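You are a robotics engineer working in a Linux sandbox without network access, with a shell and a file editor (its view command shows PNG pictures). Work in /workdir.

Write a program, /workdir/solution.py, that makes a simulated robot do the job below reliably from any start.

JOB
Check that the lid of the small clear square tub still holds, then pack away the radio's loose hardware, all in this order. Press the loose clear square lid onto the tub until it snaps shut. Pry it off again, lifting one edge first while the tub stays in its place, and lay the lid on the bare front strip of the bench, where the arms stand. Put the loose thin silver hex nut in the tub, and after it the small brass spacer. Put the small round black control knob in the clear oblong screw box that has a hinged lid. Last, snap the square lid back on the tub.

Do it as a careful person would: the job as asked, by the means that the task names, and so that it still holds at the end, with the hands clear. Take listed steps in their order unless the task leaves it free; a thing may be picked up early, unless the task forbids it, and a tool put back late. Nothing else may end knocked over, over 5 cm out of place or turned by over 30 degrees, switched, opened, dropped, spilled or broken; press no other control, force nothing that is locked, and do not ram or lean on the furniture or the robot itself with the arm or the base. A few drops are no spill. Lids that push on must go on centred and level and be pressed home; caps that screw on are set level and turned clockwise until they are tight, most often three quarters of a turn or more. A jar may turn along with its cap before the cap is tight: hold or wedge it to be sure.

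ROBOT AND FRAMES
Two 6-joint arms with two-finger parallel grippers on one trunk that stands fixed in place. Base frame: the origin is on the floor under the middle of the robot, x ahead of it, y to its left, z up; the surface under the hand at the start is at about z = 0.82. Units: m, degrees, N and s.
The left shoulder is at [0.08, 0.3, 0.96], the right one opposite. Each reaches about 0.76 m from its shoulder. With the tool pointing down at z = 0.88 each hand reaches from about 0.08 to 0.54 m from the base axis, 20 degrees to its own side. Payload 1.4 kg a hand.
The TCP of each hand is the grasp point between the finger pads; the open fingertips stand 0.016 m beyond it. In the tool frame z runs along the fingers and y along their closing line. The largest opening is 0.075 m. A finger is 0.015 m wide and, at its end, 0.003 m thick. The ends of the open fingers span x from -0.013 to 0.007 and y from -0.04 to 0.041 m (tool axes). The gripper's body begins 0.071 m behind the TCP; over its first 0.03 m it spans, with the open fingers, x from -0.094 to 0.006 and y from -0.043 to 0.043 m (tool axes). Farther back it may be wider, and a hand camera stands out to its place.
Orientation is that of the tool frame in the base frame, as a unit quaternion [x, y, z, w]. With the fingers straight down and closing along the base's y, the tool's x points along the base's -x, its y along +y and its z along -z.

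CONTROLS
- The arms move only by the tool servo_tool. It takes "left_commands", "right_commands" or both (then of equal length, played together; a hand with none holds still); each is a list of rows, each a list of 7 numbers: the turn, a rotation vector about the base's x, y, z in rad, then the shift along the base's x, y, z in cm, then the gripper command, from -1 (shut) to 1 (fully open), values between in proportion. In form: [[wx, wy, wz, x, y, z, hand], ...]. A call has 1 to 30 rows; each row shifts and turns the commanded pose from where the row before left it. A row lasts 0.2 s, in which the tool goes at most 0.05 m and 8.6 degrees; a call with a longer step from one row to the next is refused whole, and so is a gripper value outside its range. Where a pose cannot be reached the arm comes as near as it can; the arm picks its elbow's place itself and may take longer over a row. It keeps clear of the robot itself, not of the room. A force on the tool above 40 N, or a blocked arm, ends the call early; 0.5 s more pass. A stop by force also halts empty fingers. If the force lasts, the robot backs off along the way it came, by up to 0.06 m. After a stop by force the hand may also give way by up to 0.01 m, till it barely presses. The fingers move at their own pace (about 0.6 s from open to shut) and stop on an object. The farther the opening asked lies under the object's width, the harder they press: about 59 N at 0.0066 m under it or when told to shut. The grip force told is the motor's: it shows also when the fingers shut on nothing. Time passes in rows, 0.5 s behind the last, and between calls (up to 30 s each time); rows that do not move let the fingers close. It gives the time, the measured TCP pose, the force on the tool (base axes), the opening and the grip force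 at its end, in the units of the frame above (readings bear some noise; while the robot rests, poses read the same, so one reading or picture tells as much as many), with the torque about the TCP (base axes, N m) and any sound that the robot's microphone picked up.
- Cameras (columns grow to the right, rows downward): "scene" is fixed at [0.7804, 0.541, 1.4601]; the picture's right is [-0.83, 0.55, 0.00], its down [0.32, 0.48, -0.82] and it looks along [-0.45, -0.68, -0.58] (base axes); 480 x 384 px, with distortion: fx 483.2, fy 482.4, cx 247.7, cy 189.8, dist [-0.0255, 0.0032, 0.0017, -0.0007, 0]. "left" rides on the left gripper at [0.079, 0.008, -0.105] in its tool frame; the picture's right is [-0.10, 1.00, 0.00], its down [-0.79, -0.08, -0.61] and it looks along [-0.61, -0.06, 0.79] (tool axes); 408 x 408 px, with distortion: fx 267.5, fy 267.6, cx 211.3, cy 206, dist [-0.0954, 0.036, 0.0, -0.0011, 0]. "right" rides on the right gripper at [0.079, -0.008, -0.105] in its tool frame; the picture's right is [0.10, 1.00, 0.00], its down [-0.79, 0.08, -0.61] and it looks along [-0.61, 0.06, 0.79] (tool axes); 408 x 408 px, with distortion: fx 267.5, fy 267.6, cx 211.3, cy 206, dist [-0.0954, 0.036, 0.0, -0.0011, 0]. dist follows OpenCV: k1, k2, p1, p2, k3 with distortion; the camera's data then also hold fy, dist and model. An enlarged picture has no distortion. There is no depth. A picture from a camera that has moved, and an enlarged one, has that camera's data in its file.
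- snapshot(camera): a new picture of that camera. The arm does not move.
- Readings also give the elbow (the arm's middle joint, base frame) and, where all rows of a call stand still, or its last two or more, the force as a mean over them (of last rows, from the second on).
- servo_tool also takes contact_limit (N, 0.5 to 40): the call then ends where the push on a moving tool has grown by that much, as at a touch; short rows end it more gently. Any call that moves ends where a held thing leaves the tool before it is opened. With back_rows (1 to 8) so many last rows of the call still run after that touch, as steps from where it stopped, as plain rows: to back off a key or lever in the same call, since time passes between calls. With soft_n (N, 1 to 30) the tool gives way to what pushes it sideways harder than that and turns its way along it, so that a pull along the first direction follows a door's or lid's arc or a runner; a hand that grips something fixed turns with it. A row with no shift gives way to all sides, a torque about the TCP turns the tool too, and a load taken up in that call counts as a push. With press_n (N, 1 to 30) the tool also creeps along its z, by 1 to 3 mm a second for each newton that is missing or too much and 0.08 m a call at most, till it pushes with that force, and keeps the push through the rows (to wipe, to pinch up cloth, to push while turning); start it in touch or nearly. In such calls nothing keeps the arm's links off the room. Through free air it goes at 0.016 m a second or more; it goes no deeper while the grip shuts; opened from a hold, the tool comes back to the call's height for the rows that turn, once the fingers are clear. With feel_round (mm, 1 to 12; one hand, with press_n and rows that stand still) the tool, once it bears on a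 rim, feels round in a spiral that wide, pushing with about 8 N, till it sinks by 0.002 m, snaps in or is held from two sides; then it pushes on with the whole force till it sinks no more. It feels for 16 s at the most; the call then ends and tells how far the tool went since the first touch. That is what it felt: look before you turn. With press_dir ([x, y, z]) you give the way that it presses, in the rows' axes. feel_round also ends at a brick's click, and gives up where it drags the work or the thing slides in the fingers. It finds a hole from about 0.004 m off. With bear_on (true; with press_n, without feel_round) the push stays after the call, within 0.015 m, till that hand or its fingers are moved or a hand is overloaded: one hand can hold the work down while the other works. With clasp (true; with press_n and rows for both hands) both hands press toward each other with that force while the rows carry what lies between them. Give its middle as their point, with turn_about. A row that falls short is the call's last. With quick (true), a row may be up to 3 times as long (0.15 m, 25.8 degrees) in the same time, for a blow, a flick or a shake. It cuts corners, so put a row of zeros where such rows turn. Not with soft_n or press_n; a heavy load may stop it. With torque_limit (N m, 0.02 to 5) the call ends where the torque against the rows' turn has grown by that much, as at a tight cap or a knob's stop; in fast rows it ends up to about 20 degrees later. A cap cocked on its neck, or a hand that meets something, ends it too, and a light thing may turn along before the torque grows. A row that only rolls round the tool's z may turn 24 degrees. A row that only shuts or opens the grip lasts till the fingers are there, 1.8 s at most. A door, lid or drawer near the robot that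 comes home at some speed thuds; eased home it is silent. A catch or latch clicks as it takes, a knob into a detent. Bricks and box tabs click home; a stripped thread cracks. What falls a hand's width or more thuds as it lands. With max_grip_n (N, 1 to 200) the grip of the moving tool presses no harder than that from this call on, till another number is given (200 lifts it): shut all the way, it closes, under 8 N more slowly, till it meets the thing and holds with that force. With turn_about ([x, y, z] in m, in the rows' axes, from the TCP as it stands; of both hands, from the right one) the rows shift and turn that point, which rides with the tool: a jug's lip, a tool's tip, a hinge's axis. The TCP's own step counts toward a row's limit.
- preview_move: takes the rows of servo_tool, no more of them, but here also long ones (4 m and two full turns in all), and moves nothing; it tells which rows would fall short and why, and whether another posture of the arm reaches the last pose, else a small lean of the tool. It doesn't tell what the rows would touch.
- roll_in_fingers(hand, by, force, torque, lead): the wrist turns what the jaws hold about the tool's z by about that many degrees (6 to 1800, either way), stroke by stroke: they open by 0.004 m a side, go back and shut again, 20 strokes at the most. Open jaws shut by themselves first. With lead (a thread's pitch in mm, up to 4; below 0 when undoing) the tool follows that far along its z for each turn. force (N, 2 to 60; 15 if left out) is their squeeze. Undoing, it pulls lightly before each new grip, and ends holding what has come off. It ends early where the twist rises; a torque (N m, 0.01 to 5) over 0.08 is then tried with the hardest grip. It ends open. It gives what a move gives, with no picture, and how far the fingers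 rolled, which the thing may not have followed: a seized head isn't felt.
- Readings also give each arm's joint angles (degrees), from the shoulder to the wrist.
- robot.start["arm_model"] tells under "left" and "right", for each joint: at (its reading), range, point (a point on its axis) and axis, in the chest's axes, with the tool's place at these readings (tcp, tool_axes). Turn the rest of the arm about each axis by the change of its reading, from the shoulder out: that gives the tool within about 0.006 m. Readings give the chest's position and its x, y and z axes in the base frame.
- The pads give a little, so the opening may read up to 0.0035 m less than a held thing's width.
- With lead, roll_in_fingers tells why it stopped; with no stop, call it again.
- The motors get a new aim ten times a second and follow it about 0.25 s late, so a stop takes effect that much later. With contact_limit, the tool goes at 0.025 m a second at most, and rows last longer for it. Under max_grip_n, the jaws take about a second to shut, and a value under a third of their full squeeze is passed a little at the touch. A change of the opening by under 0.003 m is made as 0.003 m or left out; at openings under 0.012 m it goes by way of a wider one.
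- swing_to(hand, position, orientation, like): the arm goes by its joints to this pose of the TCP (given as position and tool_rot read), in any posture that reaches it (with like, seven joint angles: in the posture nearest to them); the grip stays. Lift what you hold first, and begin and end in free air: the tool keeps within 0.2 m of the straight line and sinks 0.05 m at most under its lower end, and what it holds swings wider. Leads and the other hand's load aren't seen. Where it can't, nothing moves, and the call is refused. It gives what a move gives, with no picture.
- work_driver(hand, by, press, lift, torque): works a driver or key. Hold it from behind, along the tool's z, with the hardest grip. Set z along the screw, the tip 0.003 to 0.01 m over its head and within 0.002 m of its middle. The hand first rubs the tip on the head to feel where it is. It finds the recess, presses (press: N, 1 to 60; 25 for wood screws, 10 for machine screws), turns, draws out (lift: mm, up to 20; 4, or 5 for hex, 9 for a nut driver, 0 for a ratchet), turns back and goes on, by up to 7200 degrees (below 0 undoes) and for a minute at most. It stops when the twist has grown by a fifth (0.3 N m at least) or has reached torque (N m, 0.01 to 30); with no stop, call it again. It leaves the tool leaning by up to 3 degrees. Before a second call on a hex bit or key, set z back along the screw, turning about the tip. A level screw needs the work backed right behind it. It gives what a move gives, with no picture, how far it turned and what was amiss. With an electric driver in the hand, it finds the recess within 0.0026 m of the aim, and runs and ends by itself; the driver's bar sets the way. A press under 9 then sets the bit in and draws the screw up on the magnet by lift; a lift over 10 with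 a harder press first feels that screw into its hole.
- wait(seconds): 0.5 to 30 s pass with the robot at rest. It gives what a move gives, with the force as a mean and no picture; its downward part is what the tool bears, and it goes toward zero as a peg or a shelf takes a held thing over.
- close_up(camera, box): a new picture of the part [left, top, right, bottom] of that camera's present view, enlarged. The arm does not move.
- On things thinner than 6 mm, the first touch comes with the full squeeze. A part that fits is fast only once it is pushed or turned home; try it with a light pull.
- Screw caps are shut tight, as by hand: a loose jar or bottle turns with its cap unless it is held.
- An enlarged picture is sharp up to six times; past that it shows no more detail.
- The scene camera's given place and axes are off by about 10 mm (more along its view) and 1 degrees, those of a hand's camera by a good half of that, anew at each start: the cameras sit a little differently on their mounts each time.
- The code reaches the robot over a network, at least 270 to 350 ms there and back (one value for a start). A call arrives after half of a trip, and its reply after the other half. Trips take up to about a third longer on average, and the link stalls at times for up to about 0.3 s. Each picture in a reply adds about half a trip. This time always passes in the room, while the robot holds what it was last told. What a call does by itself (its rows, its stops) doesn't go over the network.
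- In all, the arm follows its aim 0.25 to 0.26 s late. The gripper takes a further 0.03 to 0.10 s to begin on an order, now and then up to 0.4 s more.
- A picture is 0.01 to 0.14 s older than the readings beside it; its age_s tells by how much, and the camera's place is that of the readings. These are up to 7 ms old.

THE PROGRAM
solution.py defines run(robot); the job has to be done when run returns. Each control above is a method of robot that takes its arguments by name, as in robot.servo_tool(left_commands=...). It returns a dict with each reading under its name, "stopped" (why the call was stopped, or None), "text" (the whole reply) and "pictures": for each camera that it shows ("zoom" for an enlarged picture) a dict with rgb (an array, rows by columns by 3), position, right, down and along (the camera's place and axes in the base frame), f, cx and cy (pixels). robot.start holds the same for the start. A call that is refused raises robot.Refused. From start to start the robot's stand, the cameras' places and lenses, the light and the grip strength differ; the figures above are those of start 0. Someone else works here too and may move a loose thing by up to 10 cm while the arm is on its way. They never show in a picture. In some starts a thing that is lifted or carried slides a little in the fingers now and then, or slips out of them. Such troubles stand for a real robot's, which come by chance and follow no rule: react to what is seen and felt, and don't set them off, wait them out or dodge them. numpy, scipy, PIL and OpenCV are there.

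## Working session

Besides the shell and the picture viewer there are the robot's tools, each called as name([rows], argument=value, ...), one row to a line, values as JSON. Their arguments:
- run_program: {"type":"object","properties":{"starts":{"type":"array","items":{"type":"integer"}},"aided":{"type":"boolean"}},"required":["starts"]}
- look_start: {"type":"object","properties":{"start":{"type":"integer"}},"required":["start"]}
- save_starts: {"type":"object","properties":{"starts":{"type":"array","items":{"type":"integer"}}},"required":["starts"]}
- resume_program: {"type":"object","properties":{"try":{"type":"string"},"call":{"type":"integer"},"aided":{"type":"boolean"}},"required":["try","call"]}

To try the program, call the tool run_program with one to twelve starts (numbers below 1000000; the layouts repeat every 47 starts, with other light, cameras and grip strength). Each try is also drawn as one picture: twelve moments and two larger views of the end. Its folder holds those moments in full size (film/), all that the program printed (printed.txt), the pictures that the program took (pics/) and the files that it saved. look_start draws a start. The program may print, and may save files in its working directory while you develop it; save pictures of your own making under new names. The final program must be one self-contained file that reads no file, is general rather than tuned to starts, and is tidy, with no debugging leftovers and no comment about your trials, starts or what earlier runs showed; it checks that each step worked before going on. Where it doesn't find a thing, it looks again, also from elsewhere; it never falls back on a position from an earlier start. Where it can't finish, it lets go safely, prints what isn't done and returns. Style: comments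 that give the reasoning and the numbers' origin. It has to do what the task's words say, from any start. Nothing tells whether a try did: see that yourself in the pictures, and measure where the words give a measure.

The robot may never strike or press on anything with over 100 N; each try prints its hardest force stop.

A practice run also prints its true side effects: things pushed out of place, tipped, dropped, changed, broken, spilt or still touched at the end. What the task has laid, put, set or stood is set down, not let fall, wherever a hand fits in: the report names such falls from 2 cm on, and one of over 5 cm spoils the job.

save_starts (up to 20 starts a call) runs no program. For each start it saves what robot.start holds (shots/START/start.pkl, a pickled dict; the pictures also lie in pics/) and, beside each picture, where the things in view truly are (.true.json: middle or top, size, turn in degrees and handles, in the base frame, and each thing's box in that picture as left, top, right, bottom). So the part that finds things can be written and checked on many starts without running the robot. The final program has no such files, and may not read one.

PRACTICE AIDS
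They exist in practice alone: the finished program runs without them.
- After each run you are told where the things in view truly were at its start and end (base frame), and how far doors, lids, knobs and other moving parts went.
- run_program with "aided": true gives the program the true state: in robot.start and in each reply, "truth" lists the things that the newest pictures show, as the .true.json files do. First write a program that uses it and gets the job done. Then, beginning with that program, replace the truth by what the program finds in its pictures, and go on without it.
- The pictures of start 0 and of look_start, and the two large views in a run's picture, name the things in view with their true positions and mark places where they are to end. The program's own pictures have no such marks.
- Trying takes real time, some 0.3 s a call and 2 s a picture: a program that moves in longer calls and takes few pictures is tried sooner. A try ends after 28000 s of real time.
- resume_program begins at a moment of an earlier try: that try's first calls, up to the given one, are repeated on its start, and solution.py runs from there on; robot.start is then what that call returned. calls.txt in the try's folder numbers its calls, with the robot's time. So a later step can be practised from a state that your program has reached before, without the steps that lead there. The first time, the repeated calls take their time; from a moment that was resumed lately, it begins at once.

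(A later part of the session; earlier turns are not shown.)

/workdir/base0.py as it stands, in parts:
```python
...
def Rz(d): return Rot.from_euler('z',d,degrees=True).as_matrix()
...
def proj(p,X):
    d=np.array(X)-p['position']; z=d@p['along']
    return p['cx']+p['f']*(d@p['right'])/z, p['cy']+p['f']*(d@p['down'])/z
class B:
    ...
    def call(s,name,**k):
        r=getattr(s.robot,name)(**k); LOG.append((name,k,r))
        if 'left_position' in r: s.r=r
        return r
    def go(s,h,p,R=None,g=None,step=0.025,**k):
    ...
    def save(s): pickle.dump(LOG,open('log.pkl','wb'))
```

```bash
cd /workdir; mkdir -p dev; cat > dev/ba.py <<'E'
import pickle,sys,cv2,numpy as np,time
from scipy.spatial.transform import Rotation as Rot
from scipy.optimize import least_squares
from scipy.sparse import lil_matrix
np.set_printoptions(precision=2,suppress=True,linewidth=170)
ZT=0.82
def KD(p):
    return np.array([[p['f'],0,p['cx']],[0,p.get('fy',p['f']),p['cy']],[0,0,1.]]),np.array(p.get('dist',np.zeros(5)),float)
def pose(p):
    R=np.c_[p['right'],p['down'],p['along']]; u,_,v=np.linalg.svd(R); return u@v,np.array(p['position'])
def rect(p,R,t,res=0.0005,half=0.17):
    K,D=KD(p)
    d=R@np.array([0,-0.3,1]); c=t+d*(ZT-t[2])/d[2]
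    n=int(2*half/res); xs=c[0]-half+np.arange(n)*res; ys=c[1]-half+np.arange(n)*res
    X,Y=np.meshgrid(xs,ys); P=(np.stack([X,Y,np.full_like(X,ZT)],-1)-t)@R
    x=P[...,0]/np.maximum(P[...,2],1e-3); y=P[...,1]/np.maximum(P[...,2],1e-3); r2=x*x+y*y; k=1+D[0]*r2+D[1]*r2*r2
    u=(x*k+2*D[2]*x*y+D[3]*(r2+2*x*x))*K[0,0]+K[0,2]; v=(y*k+D[2]*(r2+2*y*y)+2*D[3]*x*y)*K[1,1]+K[1,2]
    g=cv2.cvtColor(p['rgb'],cv2.COLOR_RGB2GRAY).astype(np.float32)
    im=cv2.remap(g,u.astype(np.float32),v.astype(np.float32),cv2.INTER_CUBIC,borderValue=0)
    return im,xs[0],ys[0]
def feats(p):
    R,t=pose(p); im,x0,y0=rect(p,R,t)
    m=cv2.GaussianBlur(im,(0,0),5); h=(im-m)/(m+10); 
    ok=cv2.erode((im>55).astype(np.uint8),np.ones((15,15)))
    s=np.sqrt(cv2.GaussianBlur(h*h,(0,0),8))+0.01
    g=np.clip(128+40*h/s,0,255).astype(np.uint8)
    kp,de=cv2.SIFT_create(4000,contrastThreshold=0.02).detectAndCompute(g,ok)
    xy=np.array([k.pt for k in kp])*0.0005+[x0,y0]
    P=(np.c_[xy,np.full(len(xy),ZT)]-t)@R
    return xy,P/P[:,2:],de,g
if __name__=='__main__':
    L=pickle.load(open(sys.argv[1]+'/log.pkl','rb'))
    pics=[];last=L[0][2]
    for n,k,r in L:
        if 'left_position' in r: last=r
        if n=='snapshot': pics.append((k['camera'],r['pictures'][k['camera']],last,r))
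    t0=time.time(); F=[feats(p[1]) for p in pics]; print(time.time()-t0)
    cv2.imwrite('m0.png',np.hstack([F[6][3],F[7][3]]))
    M=[]
    bf=cv2.BFMatcher()
    for i in range(len(pics)):
        row=[]
        for j in range(i):
            if np.linalg.norm(F[i][0].mean(0)-F[j][0].mean(0))>0.2: continue
            m=[a for a,b in bf.knnMatch(F[i][2],F[j][2],k=2) if a.distance<0.8*b.distance]
            a=np.array([x.queryIdx for x in m]);b=np.array([x.trainIdx for x in m])
            if len(a)<10: continue
            k=np.linalg.norm(F[i][0][a]-F[j][0][b],axis=1)<0.05; a=a[k];b=b[k]
            if len(a)<10: continue
            H,inl=cv2.findHomography(F[i][0][a]*1e3,F[j][0][b]*1e3,cv2.RANSAC,0.6)
            if H is None or inl.sum()<20: continue
            inl=inl.ravel()>0; row.append((j,int(inl.sum())))
            s=np.random.permutation(inl.sum())[:80]
            M.append((i,j,F[i][1][a[inl]][s],F[j][1][b[inl]][s]))
        if i%4==0: print(i,len(F[i][0]),row)
    P0=[pose(p[1]) for p in pics]; n=len(pics)
    def poses(x):
        x=x.reshape(-1,6); return [(Rot.from_rotvec(a[:3]).as_matrix()@R,t+a[3:]) for a,(R,t) in zip(x,P0)]
    def hit(P,d):
        d=d@P[0].T; return P[1][:2]+d[:,:2]*((ZT-P[1][2])/d[:,2:])
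    def res(x):
        P=poses(x)
        return np.concatenate([(hit(P[i],a)-hit(P[j],b)).ravel()/0.0002 for i,j,a,b in M]+[(x.reshape(-1,6)/([0.1]*3+[0.01]*3)).ravel()])
    S=lil_matrix((len(res(np.zeros(6*n))),6*n));o=0
    for i,j,a,b in M:
        S[o:o+2*len(a),6*i:6*i+6]=1;S[o:o+2*len(a),6*j:6*j+6]=1;o+=2*len(a)
    for i in range(6*n): S[o+i,i]=1
    from scipy.optimize._numdiff import approx_derivative
    x=np.zeros(6*n)
    for it in range(7):
        r=res(x); J=approx_derivative(res,x,sparsity=S,method='2-point').tocsr()
        w=1/np.sqrt(1+(r/(2 if it>2 else 50))**2); w[o:]=1; Jw=J.multiply(w[:,None]).tocsr()
        x-=np.linalg.solve((Jw.T@Jw).toarray(),Jw.T@(r*w))
    print('rms mm',np.median(np.abs(res(x)[:o]))*0.2*1.48)
    P=poses(x)
    for i,(h,p,last,r) in enumerate(pics):
        tcp=np.array(last[h+'_position']); tt=P[i][1]+P[i][0]@P0[i][0].T@(tcp-P0[i][1])
        print(h[0],tcp,np.array(last[h+'_joint angles']).round(0),'rot',np.degrees(x[6*i:6*i+3]),'cam',x[6*i+3:6*i+6]*1e3,'tcp',(tt-tcp)*1e3)
    pickle.dump((pics,P,P0),open(sys.argv[1]+'/ba.pkl','wb'))
E
time python3 dev/ba.py runs/006_start4; python3 dev/ba.py runs/006_start9 | tail -35 | awk 'NR%2==1'
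```

```text
6.464906930923462
0 3126 []
4 3898 [(1, 642), (2, 881), (3, 1164)]
8 3868 [(5, 597), (6, 946), (7, 1138)]
12 3784 [(5, 426), (6, 790), (7, 766), (8, 805), (9, 1147), (10, 1416), (11, 1228)]
16 3816 [(1, 934), (2, 837), (3, 1193), (4, 442), (5, 601), (6, 964), (7, 476), (10, 238), (11, 216), (13, 407), (14, 1246), (15, 1499)]
20 3369 [(0, 177), (8, 44), (18, 230), (19, 293)]
24 3167 [(3, 142), (4, 294), (5, 628), (6, 306), (7, 253), (8, 426), (9, 410), (10, 409), (11, 428), (12, 328), (13, 169), (14, 148), (15, 81), (16, 63), (21, 114), (22, 164), (23, 271)]
28 3643 [(5, 156), (6, 210), (7, 260), (8, 347), (9, 327), (10, 271), (11, 218), (12, 245), (13, 128), (21, 130), (22, 253), (23, 226), (24, 185), (25, 320), (26, 543), (27, 438)]
32 3122 [(0, 302), (8, 226), (9, 49), (18, 236), (19, 400), (20, 98), (21, 153), (22, 237), (23, 86), (26, 71), (27, 77), (29, 93), (30, 438), (31, 506)]
rms mm 0.06243105956814654
l [0.4  0.3  0.89] [-0. 27.  0. 93. 60. 90. -0.] rot [ 1.46 -0.24  0.87] cam [   7.69 -177.22  -93.62] tcp [   8.2  -173.32  -93.43]
r [ 0.4  -0.3   0.88] [-0. 27.  0. 93. 60. 90. -0.] rot [-0.73 -0.33 -1.53] cam [  8.69 178.2  -94.18] tcp [  9.43 174.72 -93.78]
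r [ 0.4  -0.3   0.92] [ 0. 26.  0. 85. 70. 90.  0.] rot [-0.86 -0.41 -1.54] cam [   7.25  176.91 -117.39] tcp [   8.16  173.22 -116.91]
r [ 0.4  -0.22  0.93] [12. 26.  0. 83. 70. 90. 11.] rot [-0.84 -0.62 -1.6 ] cam [   7.74  132.46 -121.31] tcp [   9.04  128.67 -120.51]
r [ 0.34 -0.2   0.93] [17. 16.  0. 98. 67. 90. 17.] rot [-0.98 -0.62 -1.55] cam [  39.64  119.81 -120.46] tcp [  40.93  115.86 -119.7 ]
r [ 0.36 -0.12  0.93] [28. 26.  0. 84. 70. 90. 28.] rot [-0.96 -0.78 -1.57] cam [  29.45   74.76 -121.62] tcp [  31.03   70.81 -120.63]
r [ 0.42 -0.08  0.93] [28. 45.  0. 52. 82. 90. 28.] rot [-0.99 -0.73 -1.59] cam [  -5.65   52.8  -122.07] tcp [  -4.15   48.78 -121.15]
r [ 0.42 -0.02  0.9 ] [35. 57.  0. 38. 85. 90. 35.] rot [-1.03 -0.77 -1.57] cam [  -5.6    18.08 -106.35] tcp [  -4.02   14.01 -105.38]
r [0.38 0.04 0.9 ] [43. 61.  0. 30. 88. 90. 43.] rot [-1.16 -0.83 -1.55] cam [  15.82  -16.04 -105.11] tcp [  17.53  -20.3  -104.09]
r [0.38 0.   0.89] [42. 54.  0. 46. 81. 90. 12.] rot [-1.02 -0.92 -1.28] cam [   8.54   25.44 -101.66] tcp [  11.23   22.09 -101.4 ]
r [ 0.4  -0.04  0.9 ] [ 40.  49.   0.  55.  77.  90. -20.] rot [-0.93 -0.79 -1.28] cam [ -18.52   62.41 -101.05] tcp [ -15.48   59.92 -101.72]
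r [ 0.4  -0.04  0.89] [ 42.  45.   0.  62.  74.  90. -48.] rot [-0.84 -0.81 -1.61] cam [ -40.65   66.84 -100.17] tcp [ -36.96   65.45 -101.4 ]
r [ 0.42 -0.04  0.92] [ 35.  32.   0.  78.  53.  82. -24.] rot [-0.67  0.07 -1.33] cam [-22.46  77.22 -95.32] tcp [-20.28  75.22 -96.52]
r [ 0.44 -0.08  0.92] [30. 30.  0. 81. 50. 90. -1.] rot [-0.22 -0.08 -1.32] cam [-10.92  80.69 -95.37] tcp [ -9.37  78.32 -95.48]
r [ 0.44 -0.14  0.91] [21. 53.  0. 46. 87. 87. 13.] rot [-1.26 -0.83 -1.18] cam [ -24.14   90.56 -112.09] tcp [ -22.16   86.71 -111.52]
r [ 0.42 -0.16  0.88] [18. 30.  0. 89. 56. 94. 41.] rot [-0.67 -0.51 -1.3 ] cam [ -0.57  81.23 -87.27] tcp [ -0.4   78.16 -86.15]
r [ 0.42 -0.21  0.86] [14. 29.  0. 94. 50. 91.  8.] rot [-0.67 -0.39 -1.4 ] cam [  0.85 129.03 -76.6 ] tcp [  1.88 125.73 -76.16]
r [ 0.4  -0.29  0.9 ] [ 3. 20.  0. 98. 55. 90. -4.] rot [-0.52 -0.27 -1.44] cam [ 12.38 173.83 -98.46] tcp [ 13.21 170.67 -98.18]
l [0.4  0.3  0.92] [-0. 26.  0. 85. 70. 90. -0.] rot [ 1.47 -0.24  0.92] cam [   6.22 -176.09 -116.39] tcp [   6.75 -172.11 -116.2 ]
l [0.4  0.22 0.93] [12. 26.  0. 83. 70. 90. 12.] rot [ 1.64 -0.57  0.94] cam [   7.45 -131.05 -119.34] tcp [   8.58 -126.74 -118.72]
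l [0.34 0.2  0.93] [17. 16.  0. 98. 66. 90. 17.] rot [ 1.74 -0.71  0.96] cam [  39.48 -119.61 -118.58] tcp [  40.89 -115.07 -117.77]
l [0.36 0.12 0.93] [27. 26.  0. 84. 70. 90. 27.] rot [ 1.77 -1.15  0.98] cam [  29.78  -75.5  -119.9 ] tcp [  31.99  -70.92 -118.5 ]
l [0.42 0.08 0.93] [28. 45.  0. 52. 82. 90. 28.] rot [ 1.84 -1.1   1.  ] cam [  -4.43  -52.67 -120.28] tcp [  -2.32  -47.92 -118.96]
l [0.42 0.02 0.9 ] [34. 56.  0. 39. 84. 90. 34.] rot [ 1.85 -1.3   0.96] cam [  -4.01  -19.53 -105.3 ] tcp [  -1.52  -14.81 -103.72]
l [ 0.38 -0.04  0.9 ] [43. 60.  0. 31. 88. 89. 43.] rot [ 1.81 -1.57  0.97] cam [  19.88   15.67 -106.27] tcp [  22.88   20.33 -104.29]
l [ 0.38 -0.    0.89] [42. 54.  0. 46. 81. 90. 12.] rot [ 1.9  -1.56  0.67] cam [   9.95  -27.04 -100.86] tcp [  13.37  -22.74 -100.54]
l [0.4  0.04 0.89] [ 40.  49.   0.  54.  77.  90. -20.] rot [ 1.86 -1.6   0.66] cam [-21.43 -63.84 -99.41] tcp [ -17.63  -59.97 -100.73]
l [0.4  0.04 0.89] [ 41.  45.   0.  62.  74.  90. -48.] rot [ 1.78 -1.66  0.96] cam [-45.42 -68.09 -98.7 ] tcp [ -40.99  -64.86 -101.27]
l [0.42 0.04 0.92] [ 35.  32.   0.  78.  53.  82. -24.] rot [ 1.99 -1.29  1.13] cam [-25.57 -78.   -93.04] tcp [-21.95 -74.42 -95.32]
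l [0.44 0.08 0.92] [30. 30.  0. 81. 50. 90. -1.] rot [ 1.78 -0.92  1.15] cam [-11.84 -81.55 -93.12] tcp [ -9.43 -77.44 -93.57]
l [0.44 0.14 0.91] [21. 53.  0. 46. 88. 87. 14.] rot [ 1.87 -1.11  0.44] cam [ -23.35  -89.45 -111.27] tcp [ -21.01  -85.22 -110.54]
l [0.42 0.17 0.88] [18. 30.  0. 89. 57. 94. 41.] rot [ 1.63 -0.58  0.77] cam [  0.98 -79.47 -86.57] tcp [  1.53 -75.58 -84.83]
l [0.42 0.21 0.86] [14. 29.  0. 94. 50. 91.  8.] rot [ 1.76 -0.55  0.92] cam [   1.23 -128.15  -75.  ] tcp [   2.39 -123.77  -74.61]
l [0.4  0.28 0.9 ] [ 3. 20.  0. 98. 55. 90. -3.] rot [ 1.56 -0.22  0.88] cam [  11.56 -172.62  -96.23] tcp [  12.16 -168.63  -96.29]
rms mm 0.06931231803717737
r [ 0.4  -0.3   0.88] [-0. 27.  0. 93. 60. 90. -0.] rot [-1.89 -2.11  3.28] cam [   6.56  189.41 -104.57] tcp [   9.9   190.58 -101.89]
r [ 0.4  -0.22  0.93] [12. 27.  0. 82. 71. 90. 11.] rot [-1.58 -2.58  3.21] cam [   5.43  140.09 -134.63] tcp [   9.53  141.83 -131.22]
r [ 0.36 -0.12  0.93] [28. 26.  0. 84. 70. 89. 28.] rot [-1.03 -2.99  3.2 ] cam [  30.97   78.06 -134.37] tcp [  35.74   80.77 -130.31]
r [ 0.42 -0.02  0.9 ] [35. 56.  0. 39. 84. 89. 35.] rot [-0.8  -3.08  3.18] cam [  -5.17   15.43 -117.98] tcp [  -0.26   18.55 -113.72]
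r [0.38 0.   0.89] [42. 54.  0. 46. 81. 90. 12.] rot [-0.5  -2.85  3.52] cam [  11.39   27.18 -113.16] tcp [  13.73   30.23 -110.36]
r [ 0.4  -0.04  0.89] [ 42.  45.   0.  61.  75.  90. -48.] rot [-0.71 -2.47  3.18] cam [ -46.     76.35 -110.03] tcp [ -45.7    74.59 -111.33]
r [ 0.44 -0.08  0.92] [30. 30.  0. 81. 50. 90. -0.] rot [-1.99 -3.16  2.71] cam [ -10.6    86.57 -104.38] tcp [  -9.61   88.33 -101.58]
r [ 0.42 -0.16  0.88] [18. 30.  0. 88. 57. 95. 41.] rot [-1.98 -2.52  3.32] cam [ -3.41  83.06 -97.79] tcp [  2.24  85.08 -92.89]
r [ 0.4  -0.29  0.9 ] [ 3. 20.  0. 98. 55. 90. -3.] rot [-2.37 -2.08  3.07] cam [  10.01  185.26 -108.79] tcp [  12.49  186.35 -106.14]
l [0.4  0.22 0.93] [12. 26.  0. 83. 70. 90. 12.] rot [-2.08 -0.36 -1.75] cam [   8.67 -140.53 -132.87] tcp [   9.02 -146.77 -131.99]
l [0.36 0.12 0.93] [27. 26.  0. 84. 70. 90. 27.] rot [-1.78 -0.   -1.7 ] cam [  32.2   -79.26 -132.13] tcp [  31.88  -84.89 -131.79]
l [0.42 0.02 0.9 ] [35. 56.  0. 39. 84. 90. 35.] rot [-1.62  0.22 -1.74] cam [  -4.52  -16.21 -116.29] tcp [  -5.25  -21.6  -116.28]
l [ 0.38 -0.    0.89] [42. 54.  0. 46. 81. 90. 12.] rot [-1.33  0.74 -1.95] cam [  10.87  -25.95 -111.44] tcp [   7.9   -30.56 -111.15]
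l [0.4  0.04 0.9 ] [ 42.  45.   0.  61.  74.  90. -48.] rot [-0.82  1.19 -1.65] cam [ -43.93  -73.36 -112.75] tcp [ -48.4   -74.61 -111.43]
l [0.44 0.08 0.91] [30. 30.  0. 82. 49. 90.  0.] rot [-1.16  0.39 -2.73] cam [  -9.71  -85.77 -104.4 ] tcp [ -13.29  -91.48 -103.69]
l [0.42 0.16 0.88] [18. 30.  0. 88. 57. 95. 42.] rot [-1.75 -0.16 -2.23] cam [ -1.95 -83.55 -95.62] tcp [ -0.65 -89.89 -96.17]
l [0.4  0.29 0.9 ] [ 3. 20.  0. 99. 54. 90. -4.] rot [-1.93 -0.39 -2.19] cam [  14.37 -186.68 -107.75] tcp [  14.22 -193.31 -106.45]
real	0m38.425s
user	1m7.097s
sys	0m0.793s
```

```bash
cd /workdir; python3 - <<'E'
s=open('dev/ba.py').read()
s=s.replace("(hit(P[i],a)-hit(P[j],b)).ravel()/0.0002","(hit(P[i],a)-hit(P[j],b)).ravel()/0.0002*0.4/(P[i][1][2]+P[j][1][2]-2*ZT)")
open('dev/ba.py','w').write(s)
E
python3 dev/ba.py runs/006_start4 | tail -35 | cut -c1-140 | awk 'NR%2==1' & 
python3 dev/ba.py runs/006_start9 > o9.txt; wait; tail -35 o9.txt | cut -c1-140| awk 'NR%3==1'
cat > dev/kin.py <<'E'
import numpy as np,pickle,sys
from scipy.spatial.transform import Rotation as Rot
from scipy.optimize import least_squares
np.set_printoptions(precision=2,suppress=True,linewidth=170)
J=[0,1,3,4,5,6]
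def fk(m,q):
    R=np.eye(3);t=np.array([0,0,0.96]);ax=[];pt=[]
    for j,a in zip(J,q):
        k=np.array(m['axis'][j]);k=k/np.linalg.norm(k);p=np.array(m['point'][j])
        ax.append(R@k);pt.append(R@p+t)
        Q=Rot.from_rotvec(k*np.radians(a-m['at'][j])).as_matrix()
        t=t+R@(p-Q@p);R=R@Q
    u,_,v=np.linalg.svd(np.array(m['tool_axes']).T)
    return R@m['tcp']+t,R@u@v,np.array(ax),np.array(pt)
if __name__=='__main__':
  for run in sys.argv[1:]:
    L=pickle.load(open(run+'/log.pkl','rb')); AM=L[0][2]['arm_model']
    pics,P,P0=pickle.load(open(run+'/ba.pkl','rb'))
    for h in ('left','right'):
        idx=[i for i,p in enumerate(pics) if p[0]==h]
        D=[]
        for i in idx:
            last=pics[i][2]; q=np.array(last[h+'_joint angles'])[J]
            p,R,ax,pt=fk(AM[h],q); tcp=np.array(last[h+'_position']); Rr=Rot.from_quat(last[h+'_tool_rot']).as_matrix()
            D.append((p-tcp,Rot.from_matrix(R@Rr.T).as_rotvec(degrees=True),ax,pt,R,tcp,P0[i],P[i]))
        print(h,'fk-read',np.abs([d[0] for d in D]).max(0)*1e3,np.abs([d[1] for d in D]).max(0))
        cam=np.array([d[4].T@(d[6][1]-d[5]) for d in D]); print(' cam in tool',cam.mean(0)*1e3,cam.std(0)*1e3)
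        def res(x,sag):
            out=[]
            for _,_,ax,pt,R,tcp,(R0,t0),(R1,t1) in D:
                dq=x[:6].copy()
                if sag:
                    c=tcp-R@[0.044,0,0.12]
                    for k,j in enumerate((1,2,3)): dq[j]+=x[19+k]*np.cross(c-pt[j],[0,0,-1])@ax[j]
                w=dq@ax+R@x[6:9]+[0,0,x[12]]; v=dq@np.cross(ax,t0-pt)+R@x[9:12]+np.cross([0,0,x[12]],t0)+x[13:16]*[1,1,0]+x[16]*(t0-[0.4,0,0.82])
                out.append(np.r_[np.degrees(Rot.from_matrix(R1@R0.T).as_rotvec()-w),(t1-t0-v)*1e3])
            return np.array(out)
        for sag in (0,1):
            s=least_squares(lambda x:np.r_[(res(x,sag)/([0.1]*3+[0.4]*3)).ravel(),x/np.r_[[0.05]*6,[0.01]*3,[0.005]*3,0.05,[0.02]*3,0.05,1,1,[0.1]*3]],np.zeros(22)); x=s.x
            print(' dq',np.degrees(x[:6]),'camrot',np.degrees(x[6:9]),'camt',x[9:12]*1e3,'yaw',np.degrees(x[12]).round(2),'t',x[13:15]*1e3,'scale',x[16].round(4),'sag',np.degrees(x[19:]),'rms',res(x,sag).std(0))
E
python3 dev/kin.py runs/006_start4 runs/006_start9
```

```text
rms mm 0.15076429204331251
r [ 0.4  -0.3   0.88] [-0. 27.  0. 93. 60. 90. -0.] rot [-0.74 -0.37 -1.73] cam [0.74 7.1  3.26] tcp [1.57 3.33 3.72]
r [ 0.4  -0.22  0.93] [12. 26.  0. 83. 70. 90. 11.] rot [-0.85 -0.63 -1.8 ] cam [-0.26  5.78  2.46] tcp [1.06 1.69 3.26]
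r [ 0.36 -0.12  0.93] [28. 26.  0. 84. 70. 90. 28.] rot [-0.96 -0.78 -1.76] cam [-1.01  4.56  1.5 ] tcp [0.58 0.33 2.49]
r [ 0.42 -0.02  0.9 ] [35. 57.  0. 38. 85. 90. 35.] rot [-1.04 -0.77 -1.76] cam [-1.84  4.79  0.95] tcp [-0.25  0.43  1.92]
r [0.38 0.   0.89] [42. 54.  0. 46. 81. 90. 12.] rot [-1.03 -0.92 -1.48] cam [-2.74  1.8   0.95] tcp [ 0.09 -1.78  1.22]
r [ 0.4  -0.04  0.89] [ 42.  45.   0.  62.  74.  90. -48.] rot [-0.82 -0.79 -1.81] cam [ 5.45 -3.26  3.52] tcp [ 9.35 -4.59  2.32]
r [ 0.44 -0.08  0.92] [30. 30.  0. 81. 50. 90. -1.] rot [-0.22 -0.09 -1.52] cam [-3.05  1.51 -0.17] tcp [-1.29 -1.17 -0.28]
r [ 0.42 -0.16  0.88] [18. 30.  0. 89. 56. 94. 41.] rot [-0.66 -0.51 -1.49] cam [-1.77  9.77  1.05] tcp [-1.71  6.42  2.16]
r [ 0.4  -0.29  0.9 ] [ 3. 20.  0. 98. 55. 90. -4.] rot [-0.53 -0.28 -1.63] cam [-0.02  6.81  2.16] tcp [0.89 3.33 2.46]
l [0.4  0.22 0.93] [12. 26.  0. 83. 70. 90. 12.] rot [ 1.67 -0.57  0.76] cam [ 1.84 -4.34  6.48] tcp [ 2.96 -0.22  7.1 ]
l [0.36 0.12 0.93] [27. 26.  0. 84. 70. 90. 27.] rot [ 1.77 -1.17  0.78] cam [ 2.87 -4.86  4.68] tcp [ 5.08 -0.54  6.1 ]
l [0.42 0.02 0.9 ] [34. 56.  0. 39. 84. 90. 34.] rot [ 1.85 -1.29  0.76] cam [ 3.71 -4.25  3.13] tcp [6.16 0.2  4.69]
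l [ 0.38 -0.    0.89] [42. 54.  0. 46. 81. 90. 12.] rot [ 1.88 -1.55  0.47] cam [-0.51 -5.87  3.33] tcp [ 2.75 -1.84  3.65]
l [0.4  0.04 0.89] [ 41.  45.   0.  62.  74.  90. -48.] rot [ 1.78 -1.68  0.77] cam [-3.62  0.71  8.57] tcp [0.57 3.97 5.99]
l [0.44 0.08 0.92] [30. 30.  0. 81. 50. 90. -1.] rot [ 1.77 -0.99  0.98] cam [-4.46 -3.55  6.05] tcp [-2.14  0.28  5.73]
l [0.42 0.17 0.88] [18. 30.  0. 89. 57. 94. 41.] rot [ 1.65 -0.6   0.58] cam [ 3.25 -5.4   4.74] tcp [ 3.94 -1.76  6.52]
l [0.4  0.28 0.9 ] [ 3. 20.  0. 98. 55. 90. -3.] rot [ 1.58 -0.23  0.71] cam [-0.6  -5.7   7.67] tcp [-0.02 -1.94  7.62]
rms mm 0.19418352884492607
r [ 0.4  -0.3   0.93] [ 0. 26.  0. 85. 70. 90.  0.] rot [-1.84 -2.09  3.18] cam [-5.93 -1.85 -1.82] tcp [-2.62 -0.85  0.76]
r [ 0.36 -0.12  0.93] [28. 26.  0. 84. 70. 89. 28.] rot [-1.02 -2.97  3.06] cam [-2.43 -2.51 -4.  ] tcp [2.33 0.01 0.04]
r [0.38 0.04 0.9 ] [43. 59.  0. 33. 87. 90. 43.] rot [-0.53 -3.18  3.12] cam [-0.53 -3.1  -6.07] tcp [ 4.53  0.44 -1.6 ]
r [ 0.4  -0.04  0.89] [ 42.  45.   0.  61.  75.  90. -48.] rot [-0.7  -2.48  3.03] cam [4.65 6.79 2.49] tcp [5.17 5.06 1.2 ]
r [ 0.44 -0.14  0.91] [21. 53.  0. 46. 88. 87. 14.] rot [-0.86 -2.98  3.49] cam [-2.81 -2.46 -4.95] tcp [ 1.93 -0.15 -1.82]
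r [ 0.4  -0.29  0.9 ] [ 3. 20.  0. 98. 55. 90. -3.] rot [-2.38 -2.07  2.91] cam [-5.1  -1.11  0.26] tcp [-2.58 -0.29  2.9 ]
l [0.34 0.2  0.93] [17. 16.  0. 98. 67. 90. 17.] rot [-1.94 -0.18 -1.78] cam [1.91 0.93 1.48] tcp [ 1.91 -5.11  2.07]
l [0.42 0.02 0.9 ] [35. 56.  0. 39. 84. 90. 35.] rot [-1.6   0.21 -1.88] cam [-0.61  2.7   0.77] tcp [-1.36 -2.86  0.78]
l [0.4  0.04 0.89] [ 40.  49.   0.  55.  77.  90. -20.] rot [-1.18  1.03 -2.05] cam [ 5.71  1.62 -1.98] tcp [ 1.18 -1.65 -1.01]
l [0.44 0.08 0.91] [30. 30.  0. 82. 49. 90.  0.] rot [-1.15  0.4  -2.88] cam [ 1.13  2.91 -1.54] tcp [-2.64 -3.04 -0.85]
l [0.42 0.21 0.86] [14. 29.  0. 94. 50. 91.  8.] rot [-1.79 -0.04 -2.33] cam [0.9  0.25 1.5 ] tcp [ 0.14 -6.39  2.2 ]
left fk-read [0.59 0.26 0.56] [0.12 0.11 0.13]
 cam in tool [  78.83    7.88 -105.7 ] [0.26 0.19 0.19]
 dq [-0.12  0.84 -0.28 -0.7   2.09  0.35] camrot [0.05 0.05 0.17] camt [ -0.79  -5.37 -12.11] yaw 0.3 t [-1.9  -1.22] scale -0.0059 sag [0. 0. 0.] rms [0.32 0.11 0.17 0.51 0.8  0.61]
 dq [-0.12 -0.54 -0.87 -0.52  2.07  0.43] camrot [0.01 0.11 0.16] camt [-1.01 -5.33 -9.82] yaw 0.21 t [-1.1  -1.15] scale -0.0047 sag [2.32 2.99 1.76] rms [0.29 0.15 0.17 0.46 0.76 0.5 ]
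right fk-read [0.44 0.38 0.48] [0.13 0.15 0.11]
 cam in tool [  79.4    -7.67 -105.  ] [0.24 0.27 0.26]
 dq [ 0.21  0.32  0.27 -0.51  1.11  2.28] camrot [-0.06 -0.25  0.17] camt [ 7.83 -3.36 -7.56] yaw 0.63 t [ 4.05 -0.69] scale -0.0101 sag [0. 0. 0.] rms [0.21 0.13 0.17 0.47 0.7  0.45]
 dq [ 0.21 -1.2   0.27 -0.3   1.08  2.39] camrot [-0.01 -0.2   0.17] camt [ 7.66 -3.43 -4.86] yaw 0.74 t [ 5.05 -0.8 ] scale -0.0086 sag [2.53 0.71 5.59] rms [0.18 0.1  0.17 0.47 0.64 0.34]
left fk-read [0.35 0.36 0.43] [0.12 0.13 0.14]
 cam in tool [  79.36    7.64 -105.65] [0.25 0.25 0.25]
 dq [ 0.2   0.73 -0.04 -0.9  -1.   -1.5 ] camrot [ 0.82 -0.18 -0.04] camt [ 5.46  2.16 -8.59] yaw -0.36 t [1.96 2.5 ] scale -0.0153 sag [0. 0. 0.] rms [0.25 0.12 0.16 0.47 0.62 0.64]
 dq [ 0.21 -1.01 -0.6  -0.71 -1.03 -1.38] camrot [ 0.78 -0.1  -0.03] camt [ 5.19  2.26 -5.9 ] yaw -0.48 t [2.98 2.69] scale -0.0138 sag [2.94 3.19 2.15] rms [0.21 0.13 0.16 0.4  0.53 0.49]
right fk-read [0.45 0.58 0.38] [0.08 0.12 0.12]
 cam in tool [  79.     -7.87 -105.09] [0.23 0.34 0.15]
 dq [-0.    0.52 -0.1  -2.05  2.58 -3.85] camrot [-0.49 -0.26 -0.18] camt [-0.36 -1.16 -7.83] yaw -0.82 t [-9.55  9.47] scale -0.0173 sag [0. 0. 0.] rms [0.15 0.12 0.14 0.41 0.64 0.44]
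 dq [ 0.01 -1.04  0.22 -1.89  2.56 -3.71] camrot [-0.44 -0.2  -0.19] camt [-0.53 -1.24 -5.33] yaw -0.7 t [-8.49  9.2 ] scale -0.0158 sag [ 2.6  -0.28  5.11] rms [0.12 0.1  0.14 0.39 0.56 0.3 ]
```

```bash
cd /workdir; cat base0.py > solution.py; cat >> solution.py <<'E'
def run(robot):
    b=B(robot); sc=robot.start['pictures']['scene']
    h='right'; P=np.array([0.46,-0.3,0.96])
    v=P+[-0.02,0,0.03]-sc['position']; v/=np.linalg.norm(v)
    z=np.array([0,0,-1.])-v*(-v[2]); z/=np.linalg.norm(z)
    R0=np.c_[v,np.cross(z,v),z]
    b.go(h,P)
    for roll,g in ((0,1),(0,-1),(45,-1),(90,-1),(90,1)):
        R=R0@Rz(roll)
        b.go(h,P,R,g=g)
        p,Q=b.pose(h)
        for c,w in ((p-Q@[0.01,0,0.07],80),(p-Q@[0,0,0.02],40)):
            u,vv=proj(sc,c)
            b.call('close_up',camera='scene',box=[int(max(0,u-w)),int(max(0,vv-w*.8)),int(min(479,u+w)),int(min(383,vv+w*.8))])
    b.save()
E
```

```text
(no output)
```

run_program(starts=[4])

```text
start 4: the program ran to its end; ended at 17 s after 16 calls; force stops 0; side effects: none; picture: runs/007_start4/film.png
truly, at the start (base frame, m): clear nut tub middle [0.42, -0.04, 0.832], turned -90.0 degrees; thin hex nut middle [0.445, -0.22, 0.821], turned -90.0 degrees; brass spacer middle [0.465, 0.08, 0.823], turned -90.0 degrees; spare control knob middle [0.54, 0.14, 0.827], turned -90.0 degrees; clear screw box middle [0.723, -0.014, 0.834], turned -72.0 degrees; tester's sliding jaw middle [0.584, 0.286, 0.842], slid to -0.0 (shut 0.0, open 0.006); black AA cell middle [0.555, 0.41, 0.829], turned 2.0 degrees; purple AA cell middle [0.555, 0.43, 0.829], turned 0.0 degrees; cell tester middle [0.599, 0.32, 0.833], turned -90.0 degrees; orange AA cell middle [0.555, 0.45, 0.829], turned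 -2.0 degrees; blue cell tray middle [0.555, 0.46, 0.827], turned -90.0 degrees; battery pack middle [0.605, -0.207, 0.829], turned -89.0 degrees; red AA cell middle [0.555, 0.47, 0.829], turned 2.0 degrees; clear tub lid middle [0.35, 0.08, 0.822], turned -90.0 degrees; back cover middle [0.61, -0.216, 0.824], turned -89.0 degrees; blue AA cell middle [0.555, 0.49, 0.829], turned 0.0 degrees
truly, at the end (base frame, m): clear nut tub middle [0.42, -0.04, 0.832], turned -90.0 degrees; thin hex nut middle [0.445, -0.22, 0.821], turned -90.0 degrees; brass spacer middle [0.465, 0.08, 0.823], turned -90.0 degrees; spare control knob middle [0.54, 0.14, 0.827], turned -90.0 degrees; clear screw box middle [0.723, -0.014, 0.834], turned -72.0 degrees; tester's sliding jaw middle [0.584, 0.286, 0.842], slid to -0.0 (shut 0.0, open 0.006); black AA cell middle [0.555, 0.41, 0.829], turned 2.0 degrees; purple AA cell middle [0.555, 0.43, 0.829], turned 0.0 degrees; cell tester middle [0.599, 0.32, 0.833], turned -90.0 degrees; battery pack middle [0.605, -0.207, 0.829], turned -89.0 degrees; back cover middle [0.61, -0.216, 0.824], turned -89.0 degrees; orange AA cell middle [0.555, 0.45, 0.829], turned -2.0 degrees; blue cell tray middle [0.555, 0.46, 0.827], turned -90.0 degrees; red AA cell middle [0.555, 0.47, 0.829], turned 2.0 degrees; clear tub lid middle [0.35, 0.08, 0.822], turned -90.0 degrees; white battery wire middle [0.582, -0.134, 0.842]
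truly, parts that move: tester's sliding jaw slides from 0 (shut) to 6 (open) mm: -0 at the start, -0 to -0 on the way, -0 at the end
1.6 right cmd [ 0.46 -0.3   0.96] off [-0.3 -2.4  3.4] rot [ 0.1 -0.5  0. ] F [-1.1, -0.4, -0.9] gap 0.075 None
4.0 right cmd [ 0.46 -0.3   0.96] off [ 0.8 -0.3 -2. ] rot [0.1 0.9 0.2] F [5.1, -0.1, 1.4] gap 0.075 None
6.5 right cmd [ 0.46 -0.3   0.96] off [ 0.1 -0.5 -2.5] rot [0.1 0.9 0.2] F [3.2, -0.3, 0.8] gap 0.0 None
10.0 right cmd [ 0.46 -0.3   0.96] off [ 0.2  1.5 -2.4] rot [-0.3  0.8  0.5] F [4.3, 1.3, 1.3] gap 0.0 None
13.4 right cmd [ 0.46 -0.3   0.96] off [ 0.5 -0.4 -2.6] rot [-0.1  0.5  0.3] F [4.1, 1.1, 1.4] gap 0.0 None
15.8 right cmd [ 0.46 -0.3   0.96] off [-0.2  0.2 -3.3] rot [-0.2  0.4  0.1] F [3.6, -0.5, 0.0] gap 0.0747 None
```

```bash
cd /workdir; cat > dev/grid.py <<'E'
import pickle,cv2,numpy as np
from scipy.spatial.transform import Rotation as Rot
L=pickle.load(open('runs/007_start4/log.pkl','rb'))
out=[]
for n,k,r in L:
    if 'left_position' in r: last=r
    if n=='close_up':
        p=r['pictures']['zoom']; P=np.array(last['right_position']);R=Rot.from_quat(last['right_tool_rot']).as_matrix()
        i=len(out); side=i>=6
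        a=R[:,0] if side else R[:,1]
        res=0.0004 if i%2==0 else 0.0002
        c=np.array([-0.02*side,-0.07]) if i%2==0 else np.array([-0.02*side,-0.03])
        s=(np.arange(600)-300)*res
        A,Z=np.meshgrid(s+c[0],s+c[1]); X=P+A[...,None]*a+Z[...,None]*R[:,2]-p['position']
        u=p['cx']+p['f']*(X@p['right'])/(X@p['along']); v=p['cy']+p['f']*(X@p['down'])/(X@p['along'])
        im=cv2.remap(p['rgb'][:,:,::-1].copy(),u.astype('f4'),v.astype('f4'),cv2.INTER_CUBIC)
        im=(255*(im/255.)**0.6).astype('u1')
        st=20 if i%2==0 else 10
        for m in range(-200,200,st):
            x=int(300+(m/1e3-c[0])/res); y=int(300+(m/1e3-c[1])/res)
            o=im.copy();cv2.line(o,(x,0),(x,600),(0,255,255),1);cv2.line(o,(0,y),(600,y),(0,255,255),1);im=cv2.addWeighted(im,.7,o,.3,0)
            cv2.putText(im,str(m),(x,10),0,.35,(0,0,255));cv2.putText(im,str(m),(0,y),0,.35,(0,0,255))
        out.append(im)
cv2.imwrite('m0.png',np.vstack([np.hstack([out[0],out[2],out[6]]),np.hstack([out[1],out[3],out[7]])]))
E
python3 dev/grid.py
```

```text
(no output)
```

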